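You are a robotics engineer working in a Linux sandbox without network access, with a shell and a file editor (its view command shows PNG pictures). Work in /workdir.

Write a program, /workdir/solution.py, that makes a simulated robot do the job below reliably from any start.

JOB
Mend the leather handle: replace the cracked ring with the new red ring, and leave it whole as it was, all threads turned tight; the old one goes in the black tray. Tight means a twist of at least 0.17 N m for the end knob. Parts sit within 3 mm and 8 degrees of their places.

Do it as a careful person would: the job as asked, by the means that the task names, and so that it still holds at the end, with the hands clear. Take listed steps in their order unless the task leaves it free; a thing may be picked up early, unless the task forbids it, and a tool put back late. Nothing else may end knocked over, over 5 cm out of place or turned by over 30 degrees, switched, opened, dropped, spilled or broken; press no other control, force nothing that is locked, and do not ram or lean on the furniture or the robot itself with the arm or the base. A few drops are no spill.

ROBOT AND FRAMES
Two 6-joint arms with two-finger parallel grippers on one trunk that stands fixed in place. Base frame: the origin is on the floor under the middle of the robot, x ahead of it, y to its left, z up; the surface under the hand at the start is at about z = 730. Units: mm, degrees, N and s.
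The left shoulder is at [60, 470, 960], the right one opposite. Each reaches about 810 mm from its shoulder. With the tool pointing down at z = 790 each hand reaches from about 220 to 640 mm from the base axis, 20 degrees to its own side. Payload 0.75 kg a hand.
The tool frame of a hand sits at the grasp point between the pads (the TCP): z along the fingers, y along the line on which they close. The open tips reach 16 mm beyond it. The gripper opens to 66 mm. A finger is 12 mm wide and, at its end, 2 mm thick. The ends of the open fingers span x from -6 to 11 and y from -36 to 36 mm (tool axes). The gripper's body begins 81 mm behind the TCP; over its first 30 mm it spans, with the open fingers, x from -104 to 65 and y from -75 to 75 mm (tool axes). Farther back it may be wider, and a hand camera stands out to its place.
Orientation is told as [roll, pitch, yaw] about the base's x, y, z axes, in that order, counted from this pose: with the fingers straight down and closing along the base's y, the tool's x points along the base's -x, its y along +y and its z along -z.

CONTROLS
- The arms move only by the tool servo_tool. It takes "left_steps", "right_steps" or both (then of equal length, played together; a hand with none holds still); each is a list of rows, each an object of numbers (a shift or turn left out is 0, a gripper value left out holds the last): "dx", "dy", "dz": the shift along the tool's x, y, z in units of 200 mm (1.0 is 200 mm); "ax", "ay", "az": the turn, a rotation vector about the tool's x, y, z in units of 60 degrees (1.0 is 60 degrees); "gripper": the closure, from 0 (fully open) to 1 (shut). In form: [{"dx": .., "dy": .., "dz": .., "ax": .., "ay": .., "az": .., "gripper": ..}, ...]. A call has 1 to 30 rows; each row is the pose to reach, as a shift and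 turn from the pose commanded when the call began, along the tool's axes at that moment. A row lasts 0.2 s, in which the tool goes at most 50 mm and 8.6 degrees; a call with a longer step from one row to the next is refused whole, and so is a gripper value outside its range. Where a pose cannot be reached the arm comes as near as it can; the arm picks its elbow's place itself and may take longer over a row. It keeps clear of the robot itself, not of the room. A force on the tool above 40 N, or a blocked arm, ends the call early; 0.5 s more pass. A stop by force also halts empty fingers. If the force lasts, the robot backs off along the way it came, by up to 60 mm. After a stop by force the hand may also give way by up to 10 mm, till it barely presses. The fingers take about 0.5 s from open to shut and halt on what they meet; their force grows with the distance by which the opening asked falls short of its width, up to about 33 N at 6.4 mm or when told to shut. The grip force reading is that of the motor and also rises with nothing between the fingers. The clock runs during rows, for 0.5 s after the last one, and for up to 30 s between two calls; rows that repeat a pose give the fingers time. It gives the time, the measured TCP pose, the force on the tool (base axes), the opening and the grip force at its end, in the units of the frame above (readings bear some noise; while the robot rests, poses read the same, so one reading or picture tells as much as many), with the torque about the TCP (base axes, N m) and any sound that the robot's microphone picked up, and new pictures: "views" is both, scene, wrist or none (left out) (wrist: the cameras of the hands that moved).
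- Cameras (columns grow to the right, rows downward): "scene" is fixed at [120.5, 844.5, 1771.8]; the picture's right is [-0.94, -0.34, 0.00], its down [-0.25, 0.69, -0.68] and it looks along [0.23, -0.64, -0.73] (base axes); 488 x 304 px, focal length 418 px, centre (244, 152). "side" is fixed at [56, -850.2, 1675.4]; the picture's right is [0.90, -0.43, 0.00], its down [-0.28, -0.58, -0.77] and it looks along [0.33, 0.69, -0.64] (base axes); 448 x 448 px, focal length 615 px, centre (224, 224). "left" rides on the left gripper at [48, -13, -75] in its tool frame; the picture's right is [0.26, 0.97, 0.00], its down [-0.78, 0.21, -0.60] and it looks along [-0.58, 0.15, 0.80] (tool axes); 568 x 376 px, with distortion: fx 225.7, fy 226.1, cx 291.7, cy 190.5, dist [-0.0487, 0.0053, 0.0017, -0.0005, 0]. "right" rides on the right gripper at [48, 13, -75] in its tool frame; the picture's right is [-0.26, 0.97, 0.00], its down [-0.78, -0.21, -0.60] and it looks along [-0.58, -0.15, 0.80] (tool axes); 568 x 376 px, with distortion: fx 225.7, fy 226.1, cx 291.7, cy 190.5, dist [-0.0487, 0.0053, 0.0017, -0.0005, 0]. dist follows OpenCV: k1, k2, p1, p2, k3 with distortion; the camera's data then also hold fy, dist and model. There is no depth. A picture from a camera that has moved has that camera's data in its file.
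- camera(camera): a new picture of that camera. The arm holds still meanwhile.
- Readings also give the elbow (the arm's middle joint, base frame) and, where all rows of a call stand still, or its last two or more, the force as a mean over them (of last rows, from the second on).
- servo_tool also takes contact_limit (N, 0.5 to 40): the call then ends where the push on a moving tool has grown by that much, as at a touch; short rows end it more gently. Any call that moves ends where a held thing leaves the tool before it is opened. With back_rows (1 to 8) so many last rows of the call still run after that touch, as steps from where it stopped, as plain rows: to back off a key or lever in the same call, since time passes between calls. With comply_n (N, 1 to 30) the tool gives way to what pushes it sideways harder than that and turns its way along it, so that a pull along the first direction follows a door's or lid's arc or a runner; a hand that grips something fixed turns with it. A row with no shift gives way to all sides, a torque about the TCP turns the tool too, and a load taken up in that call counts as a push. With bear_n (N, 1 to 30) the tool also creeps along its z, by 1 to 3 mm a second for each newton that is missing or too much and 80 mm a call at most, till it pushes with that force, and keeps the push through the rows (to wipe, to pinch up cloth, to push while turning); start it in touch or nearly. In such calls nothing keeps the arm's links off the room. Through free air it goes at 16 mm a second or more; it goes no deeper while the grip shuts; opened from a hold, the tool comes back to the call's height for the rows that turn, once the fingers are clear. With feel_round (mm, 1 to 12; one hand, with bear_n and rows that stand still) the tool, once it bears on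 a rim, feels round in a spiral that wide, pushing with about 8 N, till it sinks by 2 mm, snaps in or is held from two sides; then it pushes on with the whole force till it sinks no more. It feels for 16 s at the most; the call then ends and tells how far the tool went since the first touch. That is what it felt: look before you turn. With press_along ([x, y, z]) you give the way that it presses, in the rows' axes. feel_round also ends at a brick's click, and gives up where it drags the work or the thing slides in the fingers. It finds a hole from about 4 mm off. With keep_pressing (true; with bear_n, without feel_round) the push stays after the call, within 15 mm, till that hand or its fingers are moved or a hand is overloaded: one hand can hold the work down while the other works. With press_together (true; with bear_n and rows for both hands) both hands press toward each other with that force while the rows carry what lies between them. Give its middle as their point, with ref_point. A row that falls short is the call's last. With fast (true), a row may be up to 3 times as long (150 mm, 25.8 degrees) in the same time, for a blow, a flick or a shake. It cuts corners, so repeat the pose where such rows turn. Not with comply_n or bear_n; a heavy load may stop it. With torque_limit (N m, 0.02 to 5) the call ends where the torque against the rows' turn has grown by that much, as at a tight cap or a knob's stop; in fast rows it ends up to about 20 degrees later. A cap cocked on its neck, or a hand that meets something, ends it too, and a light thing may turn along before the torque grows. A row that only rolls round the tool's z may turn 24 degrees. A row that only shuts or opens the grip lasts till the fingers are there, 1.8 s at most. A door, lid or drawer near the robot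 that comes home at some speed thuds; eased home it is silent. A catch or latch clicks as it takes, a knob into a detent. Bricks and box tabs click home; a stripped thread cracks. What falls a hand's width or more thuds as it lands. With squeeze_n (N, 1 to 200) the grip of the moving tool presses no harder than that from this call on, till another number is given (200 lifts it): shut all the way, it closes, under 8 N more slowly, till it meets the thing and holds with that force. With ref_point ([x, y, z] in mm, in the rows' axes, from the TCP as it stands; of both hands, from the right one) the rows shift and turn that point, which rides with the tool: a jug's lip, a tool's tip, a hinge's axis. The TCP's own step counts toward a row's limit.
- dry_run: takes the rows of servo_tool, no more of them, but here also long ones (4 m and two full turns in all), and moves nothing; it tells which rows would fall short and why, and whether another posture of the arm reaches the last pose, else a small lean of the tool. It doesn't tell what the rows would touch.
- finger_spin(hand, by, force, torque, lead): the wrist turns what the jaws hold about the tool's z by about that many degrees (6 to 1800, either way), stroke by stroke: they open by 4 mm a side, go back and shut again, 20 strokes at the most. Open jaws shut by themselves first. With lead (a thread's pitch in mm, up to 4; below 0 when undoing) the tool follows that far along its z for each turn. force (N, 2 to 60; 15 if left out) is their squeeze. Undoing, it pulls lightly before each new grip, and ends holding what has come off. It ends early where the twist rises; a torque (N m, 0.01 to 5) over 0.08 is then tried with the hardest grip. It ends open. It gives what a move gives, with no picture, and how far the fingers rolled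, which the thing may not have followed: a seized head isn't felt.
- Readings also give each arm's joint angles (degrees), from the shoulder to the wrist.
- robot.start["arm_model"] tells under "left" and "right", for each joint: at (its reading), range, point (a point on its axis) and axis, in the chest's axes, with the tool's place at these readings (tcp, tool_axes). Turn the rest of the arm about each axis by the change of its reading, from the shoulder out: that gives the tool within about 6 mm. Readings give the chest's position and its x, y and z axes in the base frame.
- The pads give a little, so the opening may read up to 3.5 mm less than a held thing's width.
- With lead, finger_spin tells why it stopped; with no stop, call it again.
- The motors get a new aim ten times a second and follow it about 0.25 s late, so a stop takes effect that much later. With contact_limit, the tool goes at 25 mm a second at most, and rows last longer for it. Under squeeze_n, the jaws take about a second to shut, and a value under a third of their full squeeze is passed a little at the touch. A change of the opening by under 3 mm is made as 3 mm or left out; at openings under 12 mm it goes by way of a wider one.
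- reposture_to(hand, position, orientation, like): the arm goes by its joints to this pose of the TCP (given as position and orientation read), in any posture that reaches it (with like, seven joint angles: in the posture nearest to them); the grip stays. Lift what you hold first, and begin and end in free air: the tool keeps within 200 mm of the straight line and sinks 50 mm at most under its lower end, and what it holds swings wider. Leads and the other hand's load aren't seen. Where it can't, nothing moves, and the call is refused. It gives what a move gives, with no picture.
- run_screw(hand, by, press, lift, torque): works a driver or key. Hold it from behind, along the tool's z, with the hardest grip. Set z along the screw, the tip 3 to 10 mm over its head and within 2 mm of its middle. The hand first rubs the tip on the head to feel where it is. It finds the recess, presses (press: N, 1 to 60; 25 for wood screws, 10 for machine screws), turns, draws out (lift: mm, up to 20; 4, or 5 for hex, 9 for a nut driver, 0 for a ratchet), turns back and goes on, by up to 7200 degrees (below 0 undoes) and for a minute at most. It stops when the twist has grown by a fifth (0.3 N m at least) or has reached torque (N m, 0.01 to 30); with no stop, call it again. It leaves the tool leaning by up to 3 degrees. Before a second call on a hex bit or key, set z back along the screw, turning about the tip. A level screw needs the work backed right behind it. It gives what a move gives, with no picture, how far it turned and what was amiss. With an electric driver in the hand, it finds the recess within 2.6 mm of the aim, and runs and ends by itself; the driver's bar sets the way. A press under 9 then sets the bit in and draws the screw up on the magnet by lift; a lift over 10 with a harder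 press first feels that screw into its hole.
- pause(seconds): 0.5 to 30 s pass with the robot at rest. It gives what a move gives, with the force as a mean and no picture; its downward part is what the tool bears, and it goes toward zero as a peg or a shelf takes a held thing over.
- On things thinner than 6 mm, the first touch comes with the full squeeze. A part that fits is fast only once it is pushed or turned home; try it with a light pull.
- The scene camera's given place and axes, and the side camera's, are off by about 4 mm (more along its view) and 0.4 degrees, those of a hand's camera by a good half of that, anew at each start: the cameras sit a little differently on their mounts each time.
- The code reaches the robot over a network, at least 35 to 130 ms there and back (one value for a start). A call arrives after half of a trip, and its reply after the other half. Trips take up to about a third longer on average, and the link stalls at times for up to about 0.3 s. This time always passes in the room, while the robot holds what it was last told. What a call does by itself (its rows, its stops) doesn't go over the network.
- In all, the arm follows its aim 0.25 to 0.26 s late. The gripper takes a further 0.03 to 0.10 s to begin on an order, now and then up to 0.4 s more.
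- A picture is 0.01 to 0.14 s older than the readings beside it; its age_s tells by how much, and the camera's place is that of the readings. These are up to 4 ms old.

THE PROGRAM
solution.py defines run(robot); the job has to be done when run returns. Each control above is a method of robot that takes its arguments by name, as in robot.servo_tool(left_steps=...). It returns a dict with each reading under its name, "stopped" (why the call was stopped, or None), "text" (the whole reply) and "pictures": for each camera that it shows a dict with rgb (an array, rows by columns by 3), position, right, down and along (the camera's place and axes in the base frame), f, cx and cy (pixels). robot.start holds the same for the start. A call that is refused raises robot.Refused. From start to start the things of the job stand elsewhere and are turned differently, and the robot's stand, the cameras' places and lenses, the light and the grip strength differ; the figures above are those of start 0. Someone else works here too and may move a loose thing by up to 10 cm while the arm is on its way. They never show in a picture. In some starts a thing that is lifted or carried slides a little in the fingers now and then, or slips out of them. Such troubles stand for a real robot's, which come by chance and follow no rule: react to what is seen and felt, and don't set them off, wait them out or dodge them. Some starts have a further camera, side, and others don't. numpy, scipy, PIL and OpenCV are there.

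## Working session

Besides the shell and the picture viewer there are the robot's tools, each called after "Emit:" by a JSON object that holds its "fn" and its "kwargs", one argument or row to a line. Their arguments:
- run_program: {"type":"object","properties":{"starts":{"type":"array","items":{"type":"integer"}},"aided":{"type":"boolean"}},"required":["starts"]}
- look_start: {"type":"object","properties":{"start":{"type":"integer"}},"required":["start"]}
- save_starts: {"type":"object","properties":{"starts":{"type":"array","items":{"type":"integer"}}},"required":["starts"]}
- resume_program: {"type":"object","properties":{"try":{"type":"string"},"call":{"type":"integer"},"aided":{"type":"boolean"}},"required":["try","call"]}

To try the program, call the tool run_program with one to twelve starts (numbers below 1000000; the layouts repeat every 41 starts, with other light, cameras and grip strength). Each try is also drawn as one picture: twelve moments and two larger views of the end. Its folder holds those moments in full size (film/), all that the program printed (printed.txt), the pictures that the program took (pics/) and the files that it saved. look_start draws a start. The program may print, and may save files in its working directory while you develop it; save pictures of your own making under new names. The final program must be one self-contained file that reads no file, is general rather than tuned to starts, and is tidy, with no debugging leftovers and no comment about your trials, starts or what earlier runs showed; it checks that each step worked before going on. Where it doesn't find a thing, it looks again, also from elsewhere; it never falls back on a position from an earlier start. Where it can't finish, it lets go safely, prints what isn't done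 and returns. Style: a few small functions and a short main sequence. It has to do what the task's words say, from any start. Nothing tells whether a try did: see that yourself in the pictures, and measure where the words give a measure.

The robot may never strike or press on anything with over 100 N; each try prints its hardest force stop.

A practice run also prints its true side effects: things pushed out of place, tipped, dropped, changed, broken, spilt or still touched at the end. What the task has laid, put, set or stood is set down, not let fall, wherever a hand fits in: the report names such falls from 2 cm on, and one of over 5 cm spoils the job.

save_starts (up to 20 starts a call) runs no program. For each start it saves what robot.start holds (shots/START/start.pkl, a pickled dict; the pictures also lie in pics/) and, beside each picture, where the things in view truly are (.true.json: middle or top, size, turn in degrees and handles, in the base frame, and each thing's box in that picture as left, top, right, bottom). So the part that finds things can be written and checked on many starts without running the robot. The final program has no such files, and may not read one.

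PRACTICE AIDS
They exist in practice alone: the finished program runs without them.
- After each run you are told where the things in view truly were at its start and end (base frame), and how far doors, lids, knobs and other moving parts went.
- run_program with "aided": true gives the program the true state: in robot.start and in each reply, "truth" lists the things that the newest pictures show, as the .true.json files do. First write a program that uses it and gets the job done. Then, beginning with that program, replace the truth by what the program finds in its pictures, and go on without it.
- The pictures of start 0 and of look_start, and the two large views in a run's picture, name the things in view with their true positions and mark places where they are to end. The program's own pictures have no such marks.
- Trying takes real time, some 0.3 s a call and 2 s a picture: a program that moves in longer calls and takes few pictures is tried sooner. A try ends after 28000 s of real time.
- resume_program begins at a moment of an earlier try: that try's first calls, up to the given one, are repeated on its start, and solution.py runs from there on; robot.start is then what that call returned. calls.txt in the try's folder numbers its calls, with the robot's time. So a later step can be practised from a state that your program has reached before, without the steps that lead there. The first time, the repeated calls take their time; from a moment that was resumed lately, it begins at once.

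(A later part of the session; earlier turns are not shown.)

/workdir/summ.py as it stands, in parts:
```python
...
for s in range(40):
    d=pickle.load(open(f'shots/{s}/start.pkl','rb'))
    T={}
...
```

View /workdir/v/a.png

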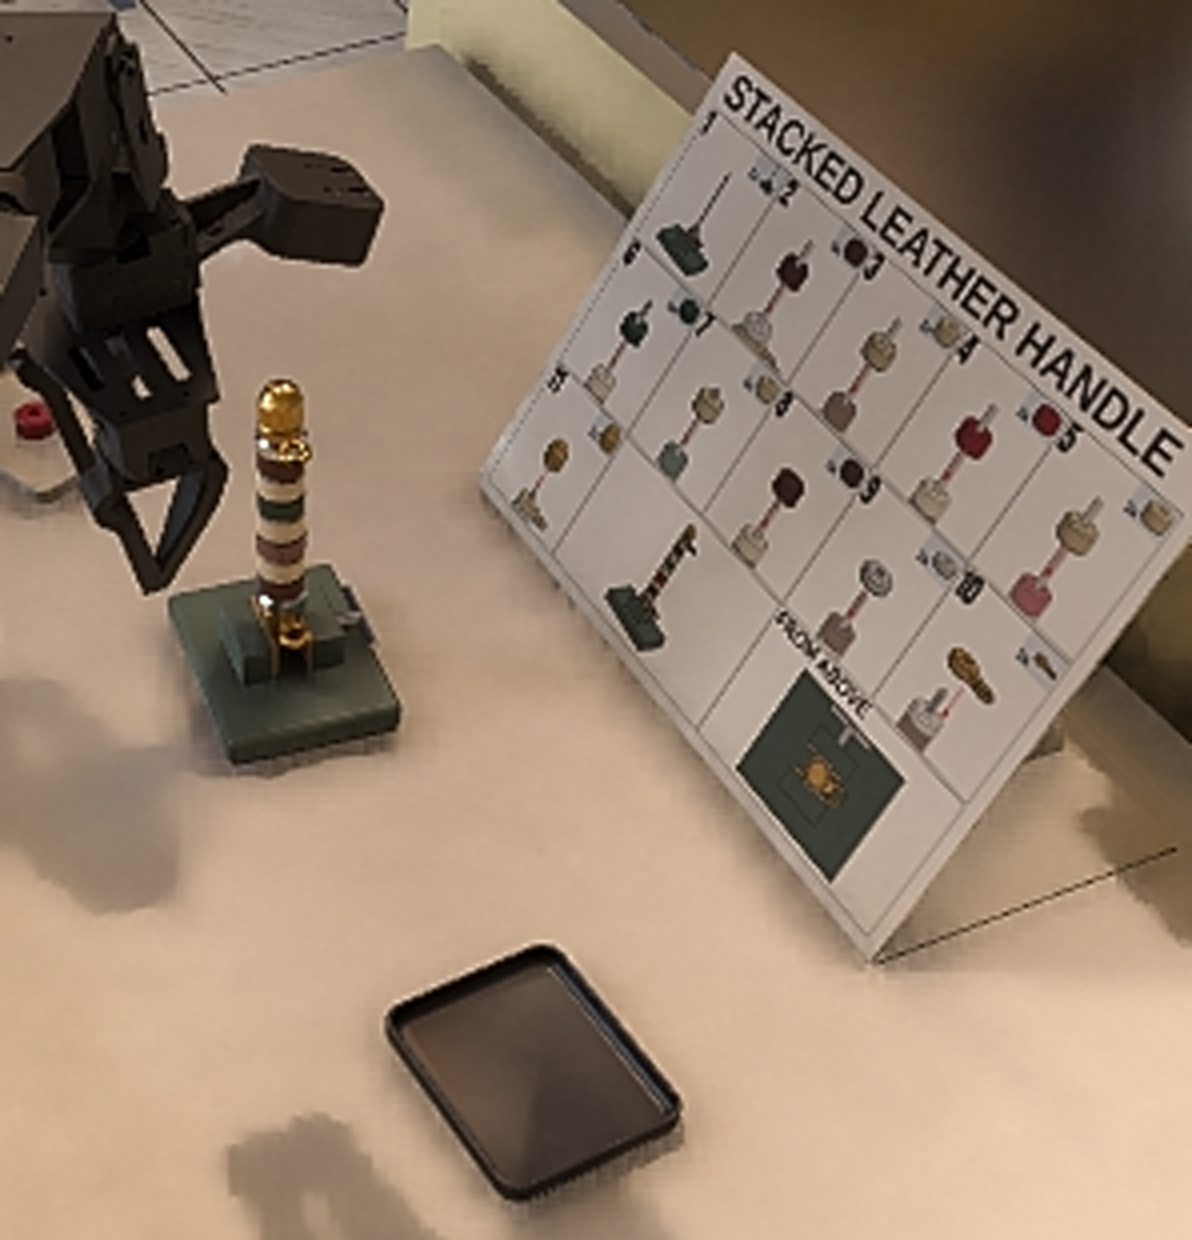

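View /workdir/v/b.png

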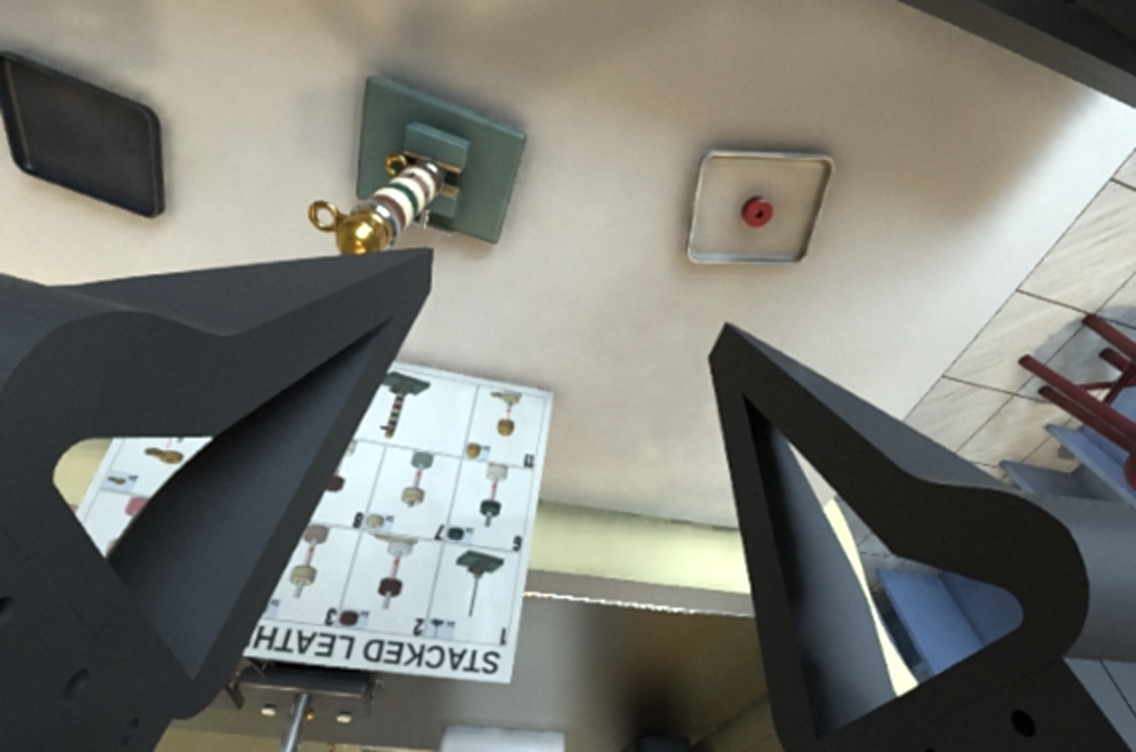

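```bash
cd /workdir; cat > solution.py <<'E'
import numpy as np, pickle
from scipy.spatial.transform import Rotation as Rot
R0=np.diag([-1.,1,-1])
def rot(rpy): return Rot.from_euler('xyz',rpy,degrees=True).as_matrix()@R0
class Arm:
    def __init__(s,robot,side): s.robot=robot; s.side=side; s.r=robot.start
    @property
    def p(s): return np.array(s.r[s.side+'_position'],float)
    @property
    def R(s): return rot(s.r[s.side+'_orientation'])
    def go(s,p,R,grip=None,step=30,**kw):
        d=s.R.T@(np.array(p)-s.p); a=np.degrees(Rot.from_matrix(s.R.T@R).as_rotvec())
        n=int(max(1,np.ceil(np.linalg.norm(d)/step),np.ceil(np.linalg.norm(a)/7)))
        rows=[]
        for i in range(1,n+1):
            k=i/n
            r=dict(zip(['dx','dy','dz','ax','ay','az'],map(float,[*(d*k/200),*(a*k/60)])))
            if grip is not None: r['gripper']=grip
            rows.append(r)
        s.r=s.robot.servo_tool(**{s.side+'_steps':rows},**kw)
        print('go',np.round(p,1),'err',np.round(s.p-p,1),np.round(np.degrees(Rot.from_matrix(s.R@R.T).as_rotvec()),1),s.r[s.side+'_contact_force'],s.r['stopped'],s.r['time'],s.r[s.side+'_joint angles'])
        return s.r
LOG=[]
def run(robot):
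    T={t['name']:t for t in robot.start['truth'] if 'centre' in t} if isinstance(robot.start['truth'],list) else print(robot.start['truth'])
    k=np.array(T['end knob']['centre'])
    L=Arm(robot,'left')
    def shot():
        r=robot.camera(camera='left'); LOG.append(r); return r
    for p,rpy in [(k+[0,0,100],[0,0,0]),(k+[0,0,50],[0,0,0]),(k+[-40,0,40],[0,-30,0]),(k+[-50,20,10],[0,-60,-30]),(k+[-50,30,-20],[0,-90,-30]),(k+[-50,30,-70],[0,-90,-30]),(k+[-50,30,80],[0,-90,-30]),(k+[80,0,80],[0,-90,0])]:
        for i in range(3): L.go(p,rot(rpy))
        r=shot()
    print(r['text']); print({k:v for k,v in r.items() if k not in('pictures','text')})
    print(L.r['text'])
    pickle.dump(LOG,open('log.pkl','wb'))
E
```

```text
(no output)
```

Emit:
{"fn": "run_program", "kwargs": {
  "starts": [0],
  "aided": true
}}

```text
start 0: the program ran to its end; ended at 26 s after 32 calls; force stops 0; side effects: none; picture: runs/003_start0/film.png
truly, at the start (base frame, mm): handle vice middle [486.0, 67.0, 825.0], turned -98.0 degrees; brown ring middle [485.0, 67.0, 801.0], turned -98.0 degrees; cream ring middle [485.0, 67.0, 815.0], turned -98.0 degrees; red ring middle [439.0, 333.0, 741.0], turned -68.0 degrees; cream ring middle [485.0, 67.0, 843.0], turned -98.0 degrees; green ring middle [485.0, 67.0, 857.0], turned -98.0 degrees; cream ring middle [485.0, 67.0, 871.0], turned -98.0 degrees; brown ring middle [485.0, 67.0, 885.0], turned -98.0 degrees; ferrule middle [485.0, 67.0, 897.0], turned -98.0 degrees; strap lug middle [483.0, 57.0, 906.0], turned -98.0 degrees; end knob middle [485.0, 67.0, 921.0], turned -98.0 degrees; cracked ring middle [485.0, 67.0, 829.0], turned -98.0 degrees; black tray top [471.0, -238.0, 734.0], turned -87.0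 degrees; black tray middle [471.0, -238.0, 737.0], turned -87.0 degrees; spares tray middle [439.0, 333.0, 737.0], turned -68.0 degrees
truly, at the end (base frame, mm): handle vice middle [486.0, 67.0, 825.0], turned -98.0 degrees; brown ring middle [485.0, 67.0, 801.0], turned -98.0 degrees; cream ring middle [485.0, 67.0, 815.0], turned -98.0 degrees; red ring middle [439.0, 333.0, 741.0], turned -68.0 degrees; cream ring middle [485.0, 67.0, 843.0], turned -98.0 degrees; green ring middle [485.0, 67.0, 857.0], turned -98.0 degrees; cream ring middle [485.0, 67.0, 871.0], turned -98.0 degrees; brown ring middle [485.0, 67.0, 885.0], turned -98.0 degrees; ferrule middle [485.0, 67.0, 897.0], turned -98.0 degrees; strap lug middle [483.0, 57.0, 906.0], turned -98.0 degrees; end knob middle [485.0, 67.0, 921.0], turned -98.0 degrees; cracked ring middle [485.0, 67.0, 829.0], turned -98.0 degrees; black tray top [471.0, -238.0, 734.0], turned -87.0 degrees; leaflet middle [757.0, -43.0, 863.0], turned -91.0 degrees; black tray middle [471.0, -238.0, 737.0], turned -87.0 degrees; spares tray middle [439.0, 333.0, 737.0], turned -68.0 degrees
'centre': [439.0, 333.0, 741.0], 'size': [26.0, 25.0, 14.0], 'yaw': -68.0, 'tilt': 0, 'foot_top_z': [734.0, 748.0]}, {'name': 'cream ring', 'centre': [485.0, 67.0, 843.0], 'size': [26.0, 25.0, 14.0], 'yaw': -98.0, 'tilt': 0, 'foot_top_z': [836.0, 850.0]}, {'name': 'green ring', 'centre': [485.0, 67.0, 857.0], 'size': [26.0, 25.0, 14.0], 'yaw': -98.0, 'tilt': 0, 'foot_top_z': [850.0, 864.0]}, {'name': 'cream ring', 'centre': [485.0, 67.0, 871.0], 'size': [26.0, 25.0, 14.0], 'yaw': -98.0, 'tilt': 0, 'foot_top_z': [864.0, 878.0]}, {'name': 'brown ring', 'centre': [485.0, 67.0, 885.0], 'size': [26.0, 25.0, 14.0], 'yaw': -98.0, 'tilt': 0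, 'foot_top_z': [878.0, 892.0]}, {'name': 'ferrule', 'centre': [485.0, 67.0, 897.0], 'size': [28.0, 26.0, 10.0], 'yaw': -98.0, 'tilt': 0, 'foot_top_z': [892.0, 902.0]}, {'name': 'strap lug', 'centre': [483.0, 57.0, 906.0], 'size': [45.0, 23.0, 8.0], 'yaw': -98.0, 'tilt': 0, 'foot_top_z': [902.0, 910.0]}, {'name': 'end knob', 'centre': [485.0, 67.0, 921.0], 'size': [23.0, 22.0, 22.0], 'yaw': -98.0, 'tilt': 0, 'foot_top_z': [910.0, 932.0]}, {'name': 'cracked ring', 'centre': [485.0, 67.0, 829.0], 'size': [26.0, 25.0, 14.0], 'yaw': -98.0, 'tilt': 0, 'foot_top_z': [822.0, 836.0]}, {'name': 'black tray', 'top': [471.0, -238.0, 734.0], 'size': [110.0, 90.0], 'yaw': -87.0}, {'name': 'leaflet', 'centre': [757.0, -43.0, 863.0], 'size': [420.0, 193.0, 265.0], 'yaw': -91.0, 'tilt': 0, 'foot_top_z': [730.0, 995.0]}, {'name': 'black tray', 'centre': [471.0, -238.0, 737.0], 'size': [120.0, 100.0, 14.0], 'yaw': -87.0, 'tilt': 0, 'foot_top_z': [730.0, 744.0]}, {'name': 'spares tray', 'centre': [439.0, 333.0, 737.0], 'size': [120.0, 100.0, 14.0], 'yaw': -68.0, 'tilt': 0, 'foot_top_z': [730.0, 744.0]}]}
time: 25.9
left_position: [565.8, 67.0, 1001.3]
left_orientation: [140.1, -89.9, -139.9]
left_contact_force: [-0.1, 1.0, 1.1]
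left_ft_torque: [-0.02, 0.0, -0.02]
left_width: 66.0
left_finger_force: 0.0
left_joint angles: [52.8, 41.5, 0.0, 77.2, -110.0, 58.1, 124.4]
left_elbow: [206.9, 276.0, 1144.9]
right_position: [324.0, -139.2, 1052.7]
right_orientation: [-1.1, 0.9, 0.2]
right_contact_force: [-1.9, -2.8, -1.2]
right_ft_torque: [0.02, -0.04, 0.02]
right_width: 66.0
right_finger_force: 0.1
right_joint angles: [51.4, 13.7, 0.0, 73.4, 0.1, 94.4, 51.1]
right_elbow: [140.0, -369.0, 1236.9]
left joints allow a turn about the tool's z of: [300.0, -50.0]
chest position: [-0.1, -0.1, 959.9]
chest axes: [[1.0, 0.0, 0.0], [0.0, 1.0, 0.0], [0.0, 0.0, 1.0]]
```

```bash
cd /workdir; d=runs/003_start0; ls $d $d/pics $d/film; grep -a '^go' $d/printed.txt; head -c 1200 $d/calls.txt
cat > mont.py <<'E'
import sys,cv2,numpy as np
# mont.py out cols scale files...   (optional crop via env CROP=x0,y0,x1,y1)
import os
out,cols,s=sys.argv[1],int(sys.argv[2]),float(sys.argv[3])
ims=[]
for f in sys.argv[4:]:
    im=cv2.imread(f)
    if 'CROP' in os.environ:
        x0,y0,x1,y1=map(int,os.environ['CROP'].split(',')); im=im[y0:y1,x0:x1]
    im=cv2.resize(im,None,fx=s,fy=s,interpolation=cv2.INTER_CUBIC if s>1 else cv2.INTER_AREA)
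    lab=os.path.basename(f)[:-4] if not f.startswith('shots') else f.split('/')[1]
    cv2.putText(im,lab,(3,14),0,0.5,(0,255,255),1); ims.append(im)
h=max(i.shape[0] for i in ims); w=max(i.shape[1] for i in ims)
rows=(len(ims)+cols-1)//cols
M=np.zeros((rows*h,cols*w,3),np.uint8)
for k,i in enumerate(ims): M[k//cols*h:k//cols*h+i.shape[0],k%cols*w:k%cols*w+i.shape[1]]=i
cv2.imwrite(out,M)
E
python3 mont.py v/a.png 3 1 $d/pics/0[0-9][0-9]_left.png
```

```text
runs/003_start0:
calls.txt
film
film.png
log.pkl
pics
printed.txt
solution.py

runs/003_start0/film:
00_0s.png
01_0s.png
02_5s.png
03_5s.png
04_11s.png
05_11s.png
06_16s.png
07_16s.png
08_22s.png
09_22s.png
10_26s.png
11_26s.png

runs/003_start0/pics:
000_left.json
000_left.png
000_right.json
000_right.png
000_scene.json
000_scene.png
000_side.json
000_side.png
004_left.json
004_left.png
009_left.json
009_left.png
013_left.json
013_left.png
018_left.json
018_left.png
023_left.json
023_left.png
027_left.json
027_left.png
032_left.json
032_left.png
036_left.json
036_left.png
go [ 485.   67. 1021.] err [-43.3  23.2  13.3] [ 0.3  0.3 -0.1] [-1.0, 0.4, 0.9] None 1.8 [44.9, 50.4, 0.0, 14.3, 0.0, 115.8, 44.8]
go [ 485.   67. 1021.] err [-42.6  22.2  11.1] [ 0.3  0.2 -0.1] [-2.2, 1.1, -0.2] None 2.6 [44.9, 50.5, 0.0, 14.5, 0.0, 115.4, 44.8]
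go [ 485.   67. 1021.] err [-42.5  22.1  10.2] [ 0.4  0.3 -0.2] [-2.0, 0.8, 0.0] None 3.4 [44.9, 50.8, 0.0, 14.1, 0.0, 115.7, 44.7]
go [485.  67. 971.] err [-37.4  21.   53.7] [ 0.2  0.2 -0.1] [-0.6, 0.2, 0.5] None 4.3 [44.5, 51.7, 0.0, 13.6, 0.1, 115.0, 44.4]
go [485.  67. 971.] err [-33.1  18.4  46. ] [-0.1 -0.1 -0.1] [-0.1, 0.6, 0.0] None 5.1 [44.4, 52.6, 0.0, 13.4, 0.1, 113.9, 44.3]
go [485.  67. 971.] err [-29.5  16.9  34. ] [ 0.2  0.3 -0.1] [-0.8, 1.4, 0.0] None 5.9 [44.3, 54.0, 0.0, 13.1, 0.1, 113.3, 44.1]
go [445.  67. 961.] err [ 3.5  2.1 -9.4] [0.8 0.8 0.3] [3.5, -4.3, 0.2] None 7.6 [54.2, 30.7, 0.0, 71.2, -26.9, 63.5, 63.3]
go [445.  67. 961.] err [2.2 2.9 0.7] [-0.2 -0.2 -0.1] [2.8, -3.8, 0.7] None 8.4 [54.3, 29.0, 0.0, 72.4, -27.2, 62.6, 63.5]
go [445.  67. 961.] err [-2.2  0.5  0.5] [ 0.  -0.3  0. ] [1.5, -0.3, -1.0] None 9.2 [55.0, 29.0, 0.0, 72.4, -27.6, 63.0, 64.3]
go [435.  87. 931.] err [-2.3 -5.1  0.9] [-0.7  0.3  0.2] [1.3, -3.0, -2.5] None 11.1 [53.5, 17.7, 0.0, 113.2, -112.7, 21.7, 127.1]
go [435.  87. 931.] err [-0.6 -0.6  0.5] [ 0.1 -0.4 -0.7] [1.3, -2.5, -1.6] None 11.9 [52.7, 17.3, 0.0, 114.0, -115.8, 21.4, 128.6]
go [435.  87. 931.] err [-0.3  1.6 -0.7] [0.  0.1 0.2] [0.9, -2.2, -1.2] None 12.7 [52.7, 17.3, 0.0, 114.1, -114.1, 21.6, 127.6]
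go [435.  97. 901.] err [ 6.2  2.2 10.9] [-0.1 -0.6  0.8] [0.3, 0.4, 0.0] None 14.5 [52.9, 32.7, 0.0, 121.5, -154.2, 67.0, 168.8]
go [435.  97. 901.] err [ 0.4 -0.8  2.1] [-0.1 -0.5 -0.1] [0.4, -0.3, 0.4] None 15.3 [53.5, 34.0, 0.0, 121.7, -154.7, 68.3, 169.7]
go [435.  97. 901.] err [-0.7 -0.2 -0.7] [ 0.  -0.1 -0.2] [0.3, -0.9, -0.4] None 16.1 [53.5, 34.2, 0.0, 122.0, -154.9, 68.2, 170.0]
go [435.  97. 851.] err [-2.3  4.  -2.5] [0.5 0.6 0. ] [-0.5, 0.8, 1.6] None 17.2 [53.4, 43.1, 0.0, 120.1, -155.5, 73.7, 172.9]
go [435.  97. 851.] err [-0.1 -0.6 -0.9] [-0.   0.2 -0.3] [-1.8, 1.3, 1.9] None 18.0 [53.4, 43.4, 0.0, 119.0, -155.8, 73.8, 173.0]
go [435.  97. 851.] err [ 0.3 -0.5 -0.9] [-0.1  0.2 -0.2] [-1.0, 1.1, 0.9] None 18.9 [53.4, 43.5, 0.0, 119.0, -155.7, 73.8, 173.0]
go [ 435.   97. 1001.] err [-0.9 -0.4 -7.1] [0.1 0.4 0.2] [0.9, -0.9, -2.4] None 21.0 [53.8, 18.0, 0.0, 122.6, -149.8, 54.2, 161.4]
go [ 435.   97. 1001.] err [-2.  -1.2 -1.2] [ 0.1  0.3 -0.2] [0.3, -0.6, -2.0] None 21.8 [53.8, 17.0, 0.0, 122.6, -150.0, 53.2, 161.1]
go [ 435.   97. 1001.] err [-1.8 -0.7  1.7] [-0.3 -0.3  0. ] [-1.1, 0.8, -0.7] None 22.6 [53.8, 16.9, 0.0, 122.6, -150.0, 53.9, 161.1]
go [ 565.   67. 1001.] err [-1.3 -2.2  5.9] [-0.4 -0.3 -0.6] [-2.9, 3.0, 0.4] None 24.3 [53.0, 40.6, 0.0, 77.7, -110.4, 57.6, 124.8]
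go [ 565.   67. 1001.] err [ 0.3 -1.   2.5] [-0.1 -0.2 -0. ] [-0.8, 2.1, 0.6] None 25.1 [52.9, 41.3, 0.0, 77.2, -110.0, 58.1, 124.4]
go [ 565.   67. 1001.] err [0.8 0.  0.3] [ 0.1 -0.1  0.2] [-0.1, 1.0, 1.1] None 25.9 [52.8, 41.5, 0.0, 77.2, -110.0, 58.1, 124.4]
1 1.8 s servo_tool
2 2.6 s servo_tool
3 3.4 s servo_tool
4 3.5 s camera
5 4.3 s servo_tool
6 5.1 s servo_tool
7 5.9 s servo_tool
8 6.0 s camera
9 7.6 s servo_tool
10 8.4 s servo_tool
11 9.2 s servo_tool
12 9.3 s camera
13 11.1 s servo_tool
14 11.9 s servo_tool
15 12.7 s servo_tool
16 12.8 s camera
17 14.5 s servo_tool
18 15.3 s servo_tool
19 16.1 s servo_tool
20 16.2 s camera
21 17.2 s servo_tool
22 18.0 s servo_tool
23 18.9 s servo_tool
24 19.0 s camera
25 21.0 s servo_tool
26 21.8 s servo_tool
27 22.6 s servo_tool
28 22.7 s camera
29 24.3 s servo_tool
30 25.1 s servo_tool
31 25.9 s servo_tool
32 26.0 s camera
```

View /workdir/v/a.png

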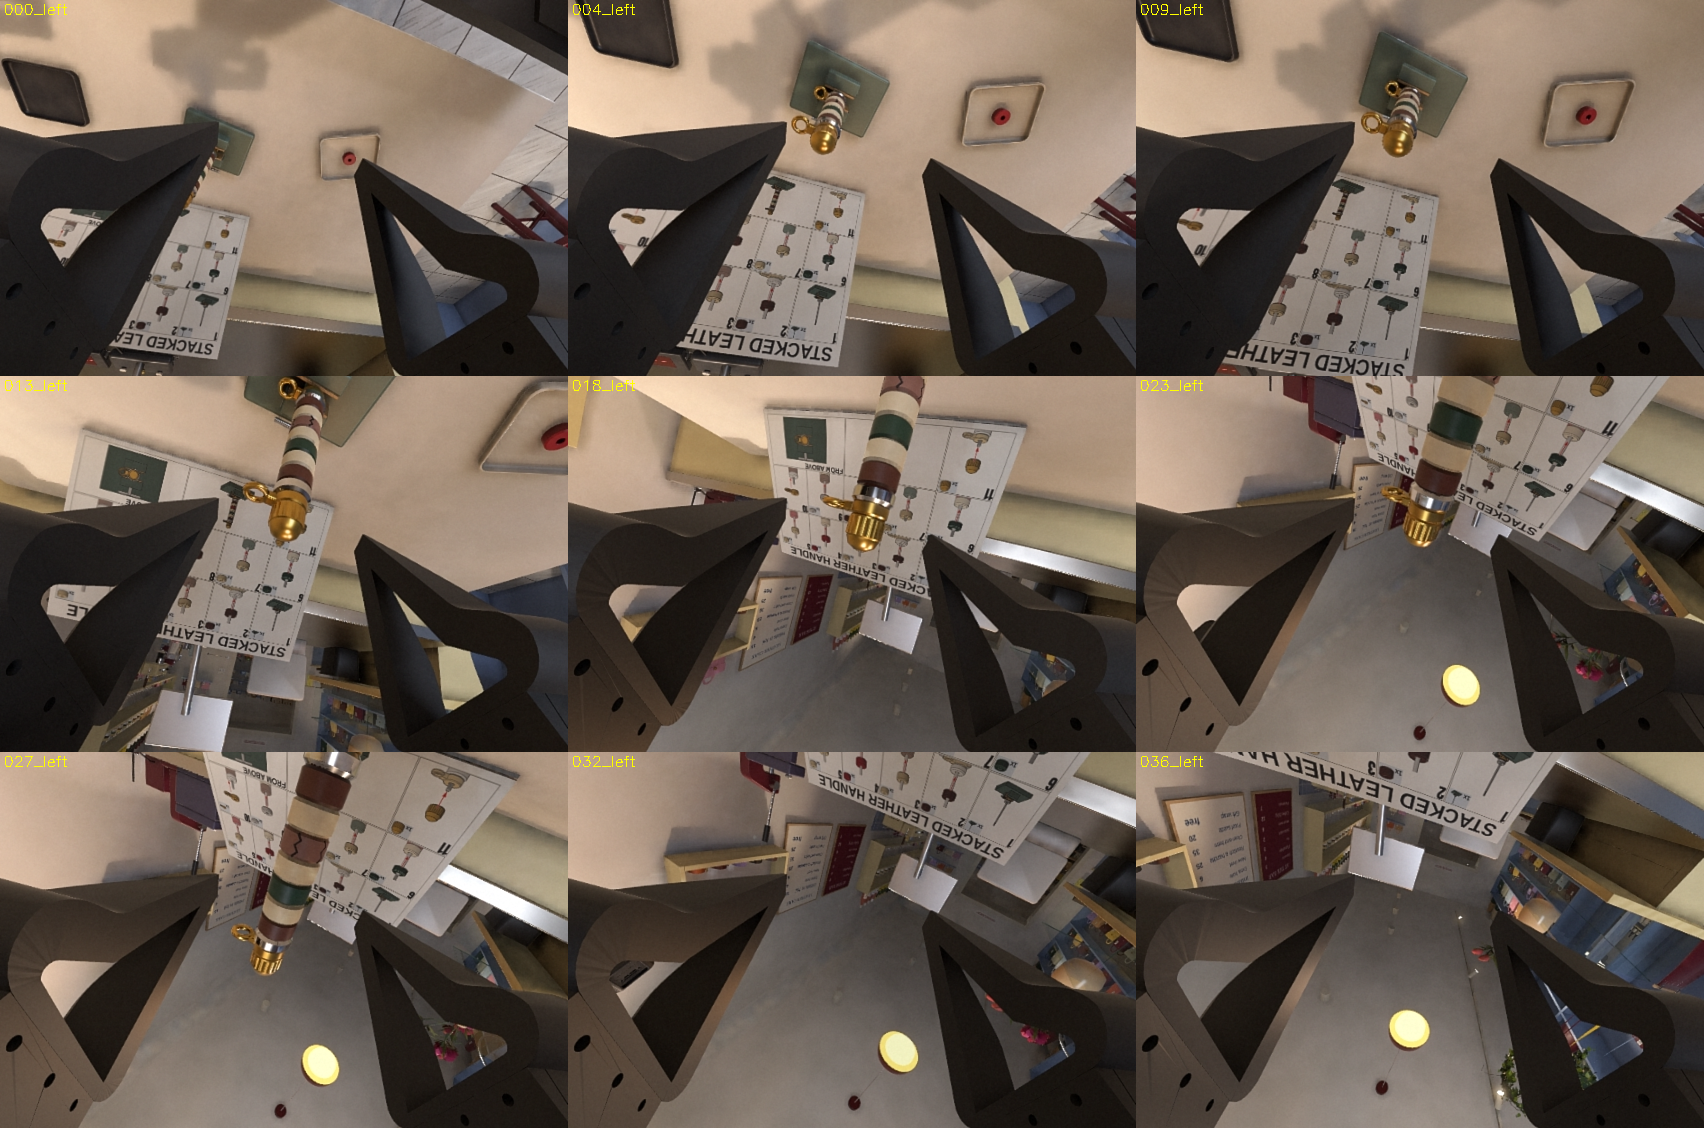

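```bash
cd /workdir; python3 mont.py v/a.png 4 0.75 $(for i in $(seq 2 21); do echo shots/$i/pics/000_left.png; done); python3 mont.py v/b.png 4 0.8 $(for i in $(seq 22 37); do echo shots/$i/pics/000_scene.png; done); pip list 2>/dev/null
```

```text
(no output)
```

View /workdir/v/a.png

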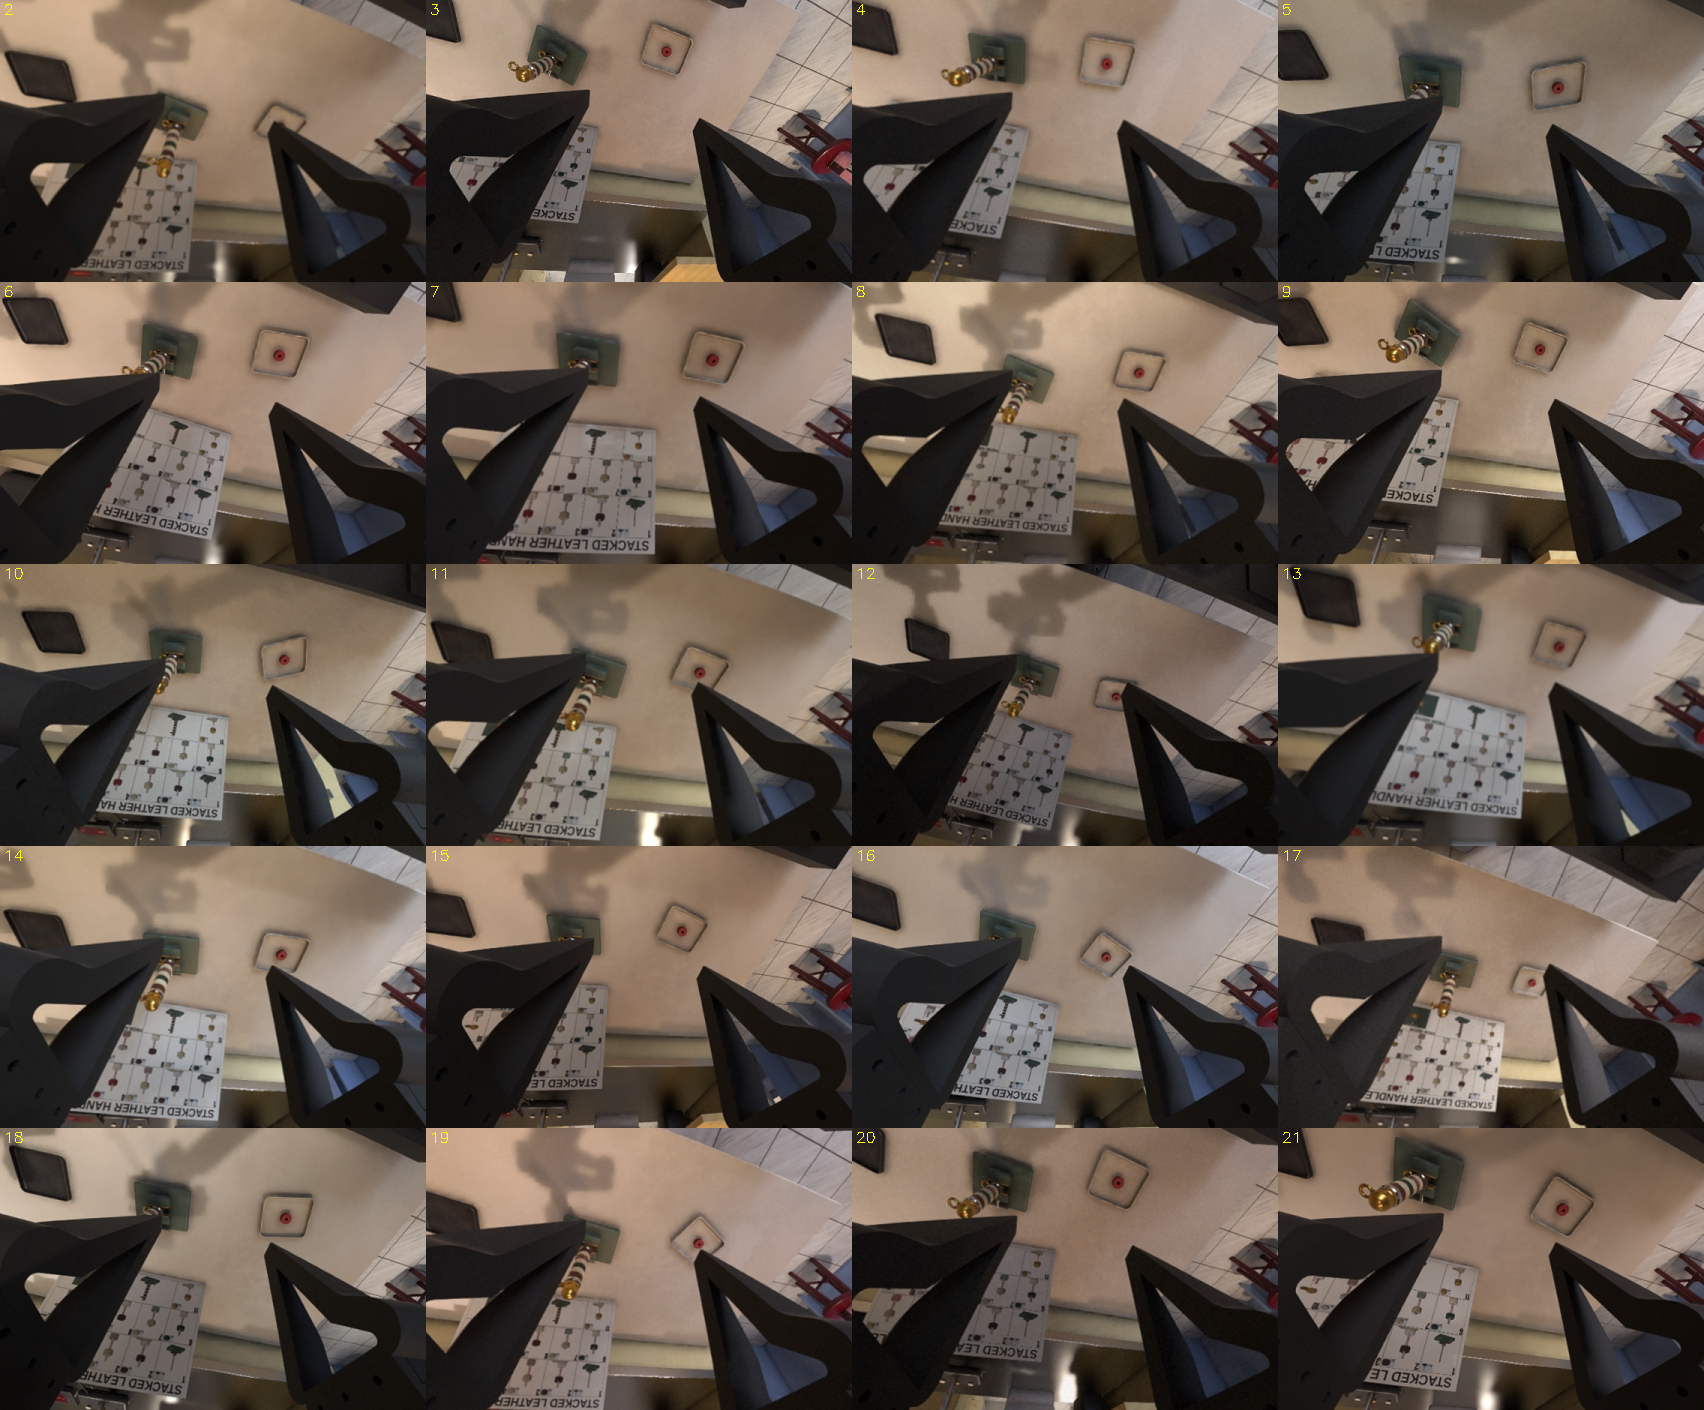

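View /workdir/v/b.png

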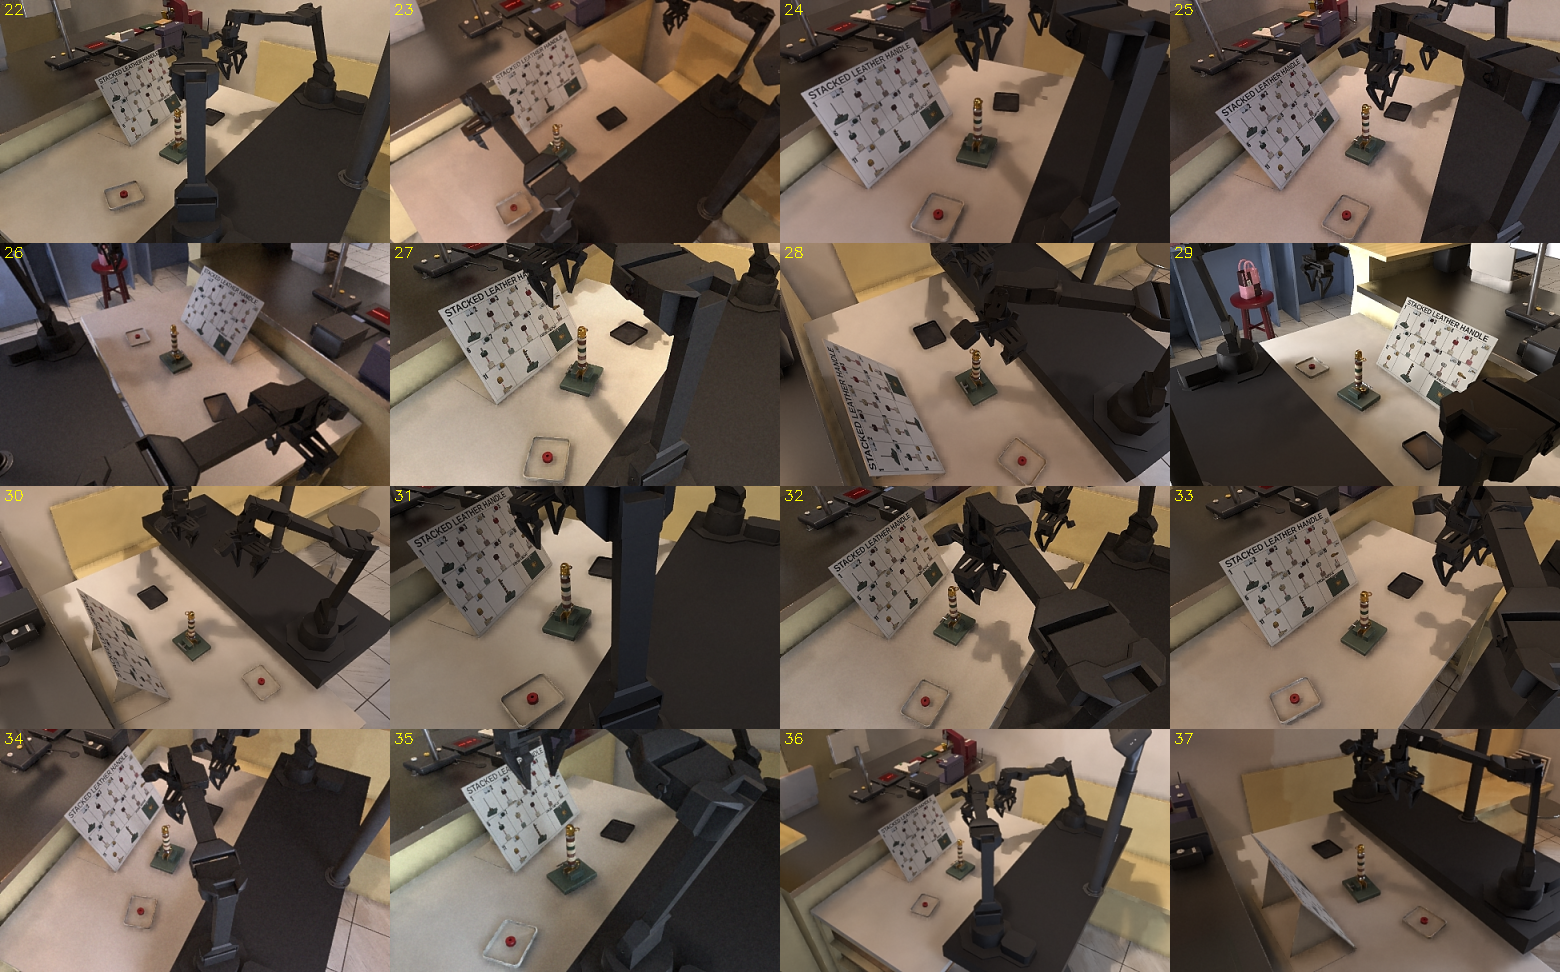

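```bash
cd /workdir; cat > geo.py <<'E'
import numpy as np, cv2, pickle, json, glob
from scipy.spatial.transform import Rotation as Rot
R0=np.diag([-1.,1,-1])
def rot(rpy): return Rot.from_euler('xyz',rpy,degrees=True).as_matrix()@R0
def KD(p):
    K=np.array([[p['f'],0,p['cx']],[0,p.get('fy',p['f']),p['cy']],[0,0,1.]])
    return K,np.array(p.get('dist',np.zeros(5)),float)
def axes(p):
    A=np.array([p['right'],p['down'],p['along']]).T
    u,_,v=np.linalg.svd(A); return u@v
def projc(p,c):
    K,D=KD(p)
    x=c[...,0]/c[...,2]; y=c[...,1]/c[...,2]; r=x*x+y*y
    g=1+D[0]*r+D[1]*r*r+D[4]*r**3
    u=x*g+2*D[2]*x*y+D[3]*(r+2*x*x); v=y*g+D[2]*(r+2*y*y)+2*D[3]*x*y
    return np.stack([K[0,0]*u+K[0,2],K[1,1]*v+K[1,2]],-1)
def proj(p,X,R=None,t=None):
    R=axes(p) if R is None else R; t=np.array(p['position']) if t is None else t
    return projc(p,(np.asarray(X,float)-t)@R)
def top(p,z,x0,x1,y0,y1,res,R=None,t=None):
    xs=np.arange(x1,x0,-res); ys=np.arange(y1,y0,-res)
    X=np.stack([*np.meshgrid(xs,ys,indexing='ij'),np.full((len(xs),len(ys)),z)],-1)
    uv=proj(p,X,R,t).astype(np.float32)
    return cv2.remap(p['rgb'],uv[...,0],uv[...,1],cv2.INTER_CUBIC)
def truth(s):
    T={}
    for f in glob.glob(f'shots/{s}/pics/*.true.json'):
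        for t in json.load(open(f))['things']:
            if 'centre' in t: T[t['name']]=t
    return T
def tile(ims,cols):
    h=max(i.shape[0] for i in ims); w=max(i.shape[1] for i in ims)
    rows=(len(ims)+cols-1)//cols
    M=np.zeros((rows*h,cols*w,3),np.uint8)
    for k,i in enumerate(ims): M[k//cols*h:k//cols*h+i.shape[0],k%cols*w:k%cols*w+i.shape[1]]=i
    return M
def save(f,im): cv2.imwrite(f,im[...,::-1])
E
cat > t1.py <<'E'
from geo import *
ims=[]
for s,c,z in [(36,'scene',833),(30,'scene',833),(37,'scene',833),(17,'left',730),(19,'left',730),(33,'left',730),(12,'left',730),(9,'left',730)]:
    d=pickle.load(open(f'shots/{s}/start.pkl','rb'))
    im=top(d['pictures'][c],z,0,900,-450,800,3)
    for x in range(0,900,100): cv2.line(im,(0,(900-x)//3),(1000,(900-x)//3),(0,255,0),1) if x in(200,300) else 0; cv2.putText(im,str(x),(0,(900-x)//3),0,.35,(255,255,0))
    cv2.putText(im,str(s),(200,12),0,.5,(255,0,0))
    ims.append(im)
save('v/a.png',tile(ims,3))
for s in range(40):
    d=pickle.load(open(f'shots/{s}/start.pkl','rb'))
    o=[]
    for side in ['left']:
        p=d['pictures'][side]; R=rot(d[side+'_orientation']); 
        print(s,d[side+'_position'],d['right_position'],p['rgb'].shape[:2],p['f'],p['cx'],p['cy'],np.round(p['dist'][:2],3),np.round(R.T@(p['position']-d[side+'_position']),1),np.round(R.T@p['along'],3),np.round(R.T@p['right'],3)) if s<14 else 0
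E
python3 t1.py
```

```text
0 [312.6, 167.7, 1074.4] [324.4, -138.3, 1052.8] (376, 568) 225.7 291.7 190.5 [-0.049  0.005] [ 48.6 -12.  -73.8] [-0.577  0.152  0.803] [ 0.254  0.967 -0.001]
1 [311.6, 168.8, 1083.5] [278.7, -72.8, 1095.0] (376, 568) 225.7 291.7 190.5 [-0.049  0.005] [ 48.7 -12.  -73.7] [-0.577  0.152  0.803] [0.255 0.967 0.001]
2 [314.2, 163.6, 1052.6] [277.0, -81.1, 1052.3] (376, 568) 225.7 291.7 190.5 [-0.049  0.005] [ 48.7 -12.2 -73.9] [-0.577  0.152  0.802] [0.256 0.967 0.   ]
3 [312.4, 400.4, 1172.5] [394.6, -469.7, 1034.4] (376, 568) 225.7 291.7 190.5 [-0.049  0.005] [ 48.7 -12.4 -73.9] [-0.577  0.155  0.802] [ 0.258  0.966 -0.001]
4 [360.5, 399.1, 1111.8] [287.1, -6.7, 1050.6] (376, 568) 225.7 291.7 190.5 [-0.049  0.005] [ 48.7 -12.1 -73.9] [-0.575  0.153  0.803] [ 0.255  0.967 -0.001]
5 [321.4, 148.0, 1052.3] [257.5, -132.4, 1112.6] (376, 568) 225.7 291.7 190.5 [-0.049  0.005] [ 48.9 -12.1 -73.6] [-0.577  0.15   0.803] [0.254 0.967 0.002]
6 [305.8, 341.9, 1105.3] [287.2, -5.4, 1051.0] (376, 568) 225.7 291.7 190.5 [-0.049  0.005] [ 48.6 -12.  -73.9] [-0.577  0.152  0.802] [0.256 0.967 0.001]
7 [359.1, 214.4, 1053.6] [282.9, -51.1, 1051.8] (376, 568) 225.7 291.7 190.5 [-0.049  0.005] [ 48.6 -12.2 -73.9] [-0.577  0.155  0.802] [ 0.257  0.966 -0.001]
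8 [298.1, 191.6, 1111.8] [275.9, -84.3, 1051.7] (376, 568) 225.7 291.7 190.5 [-0.049  0.005] [ 48.9 -12.  -73.9] [-0.579  0.153  0.801] [0.256 0.967 0.   ]
9 [319.2, 271.9, 1130.8] [281.9, -57.9, 1051.5] (376, 568) 225.7 291.7 190.5 [-0.049  0.005] [ 48.8 -12.5 -74. ] [-0.577  0.152  0.803] [ 0.255  0.967 -0.   ]
10 [273.9, 93.1, 1100.7] [300.5, -186.7, 1104.8] (376, 568) 225.7 291.7 190.5 [-0.049  0.005] [ 48.7 -12.  -73.9] [-0.577  0.152  0.803] [0.256 0.967 0.   ]
11 [313.9, 162.1, 1053.1] [275.2, -86.7, 1052.7] (376, 568) 225.7 291.7 190.5 [-0.049  0.005] [ 48.5 -11.8 -73.9] [-0.577  0.151  0.803] [0.254 0.967 0.001]
12 [310.8, 170.8, 1119.2] [281.2, -62.1, 1085.9] (376, 568) 225.7 291.7 190.5 [-0.049  0.005] [ 48.7 -11.9 -73.9] [-0.576  0.152  0.803] [0.255 0.967 0.   ]
13 [306.3, 177.9, 1105.8] [285.7, -33.9, 1051.6] (376, 568) 225.7 291.7 190.5 [-0.049  0.005] [ 48.9 -12.2 -73.7] [-0.577  0.152  0.802] [ 0.255  0.967 -0.   ]
```

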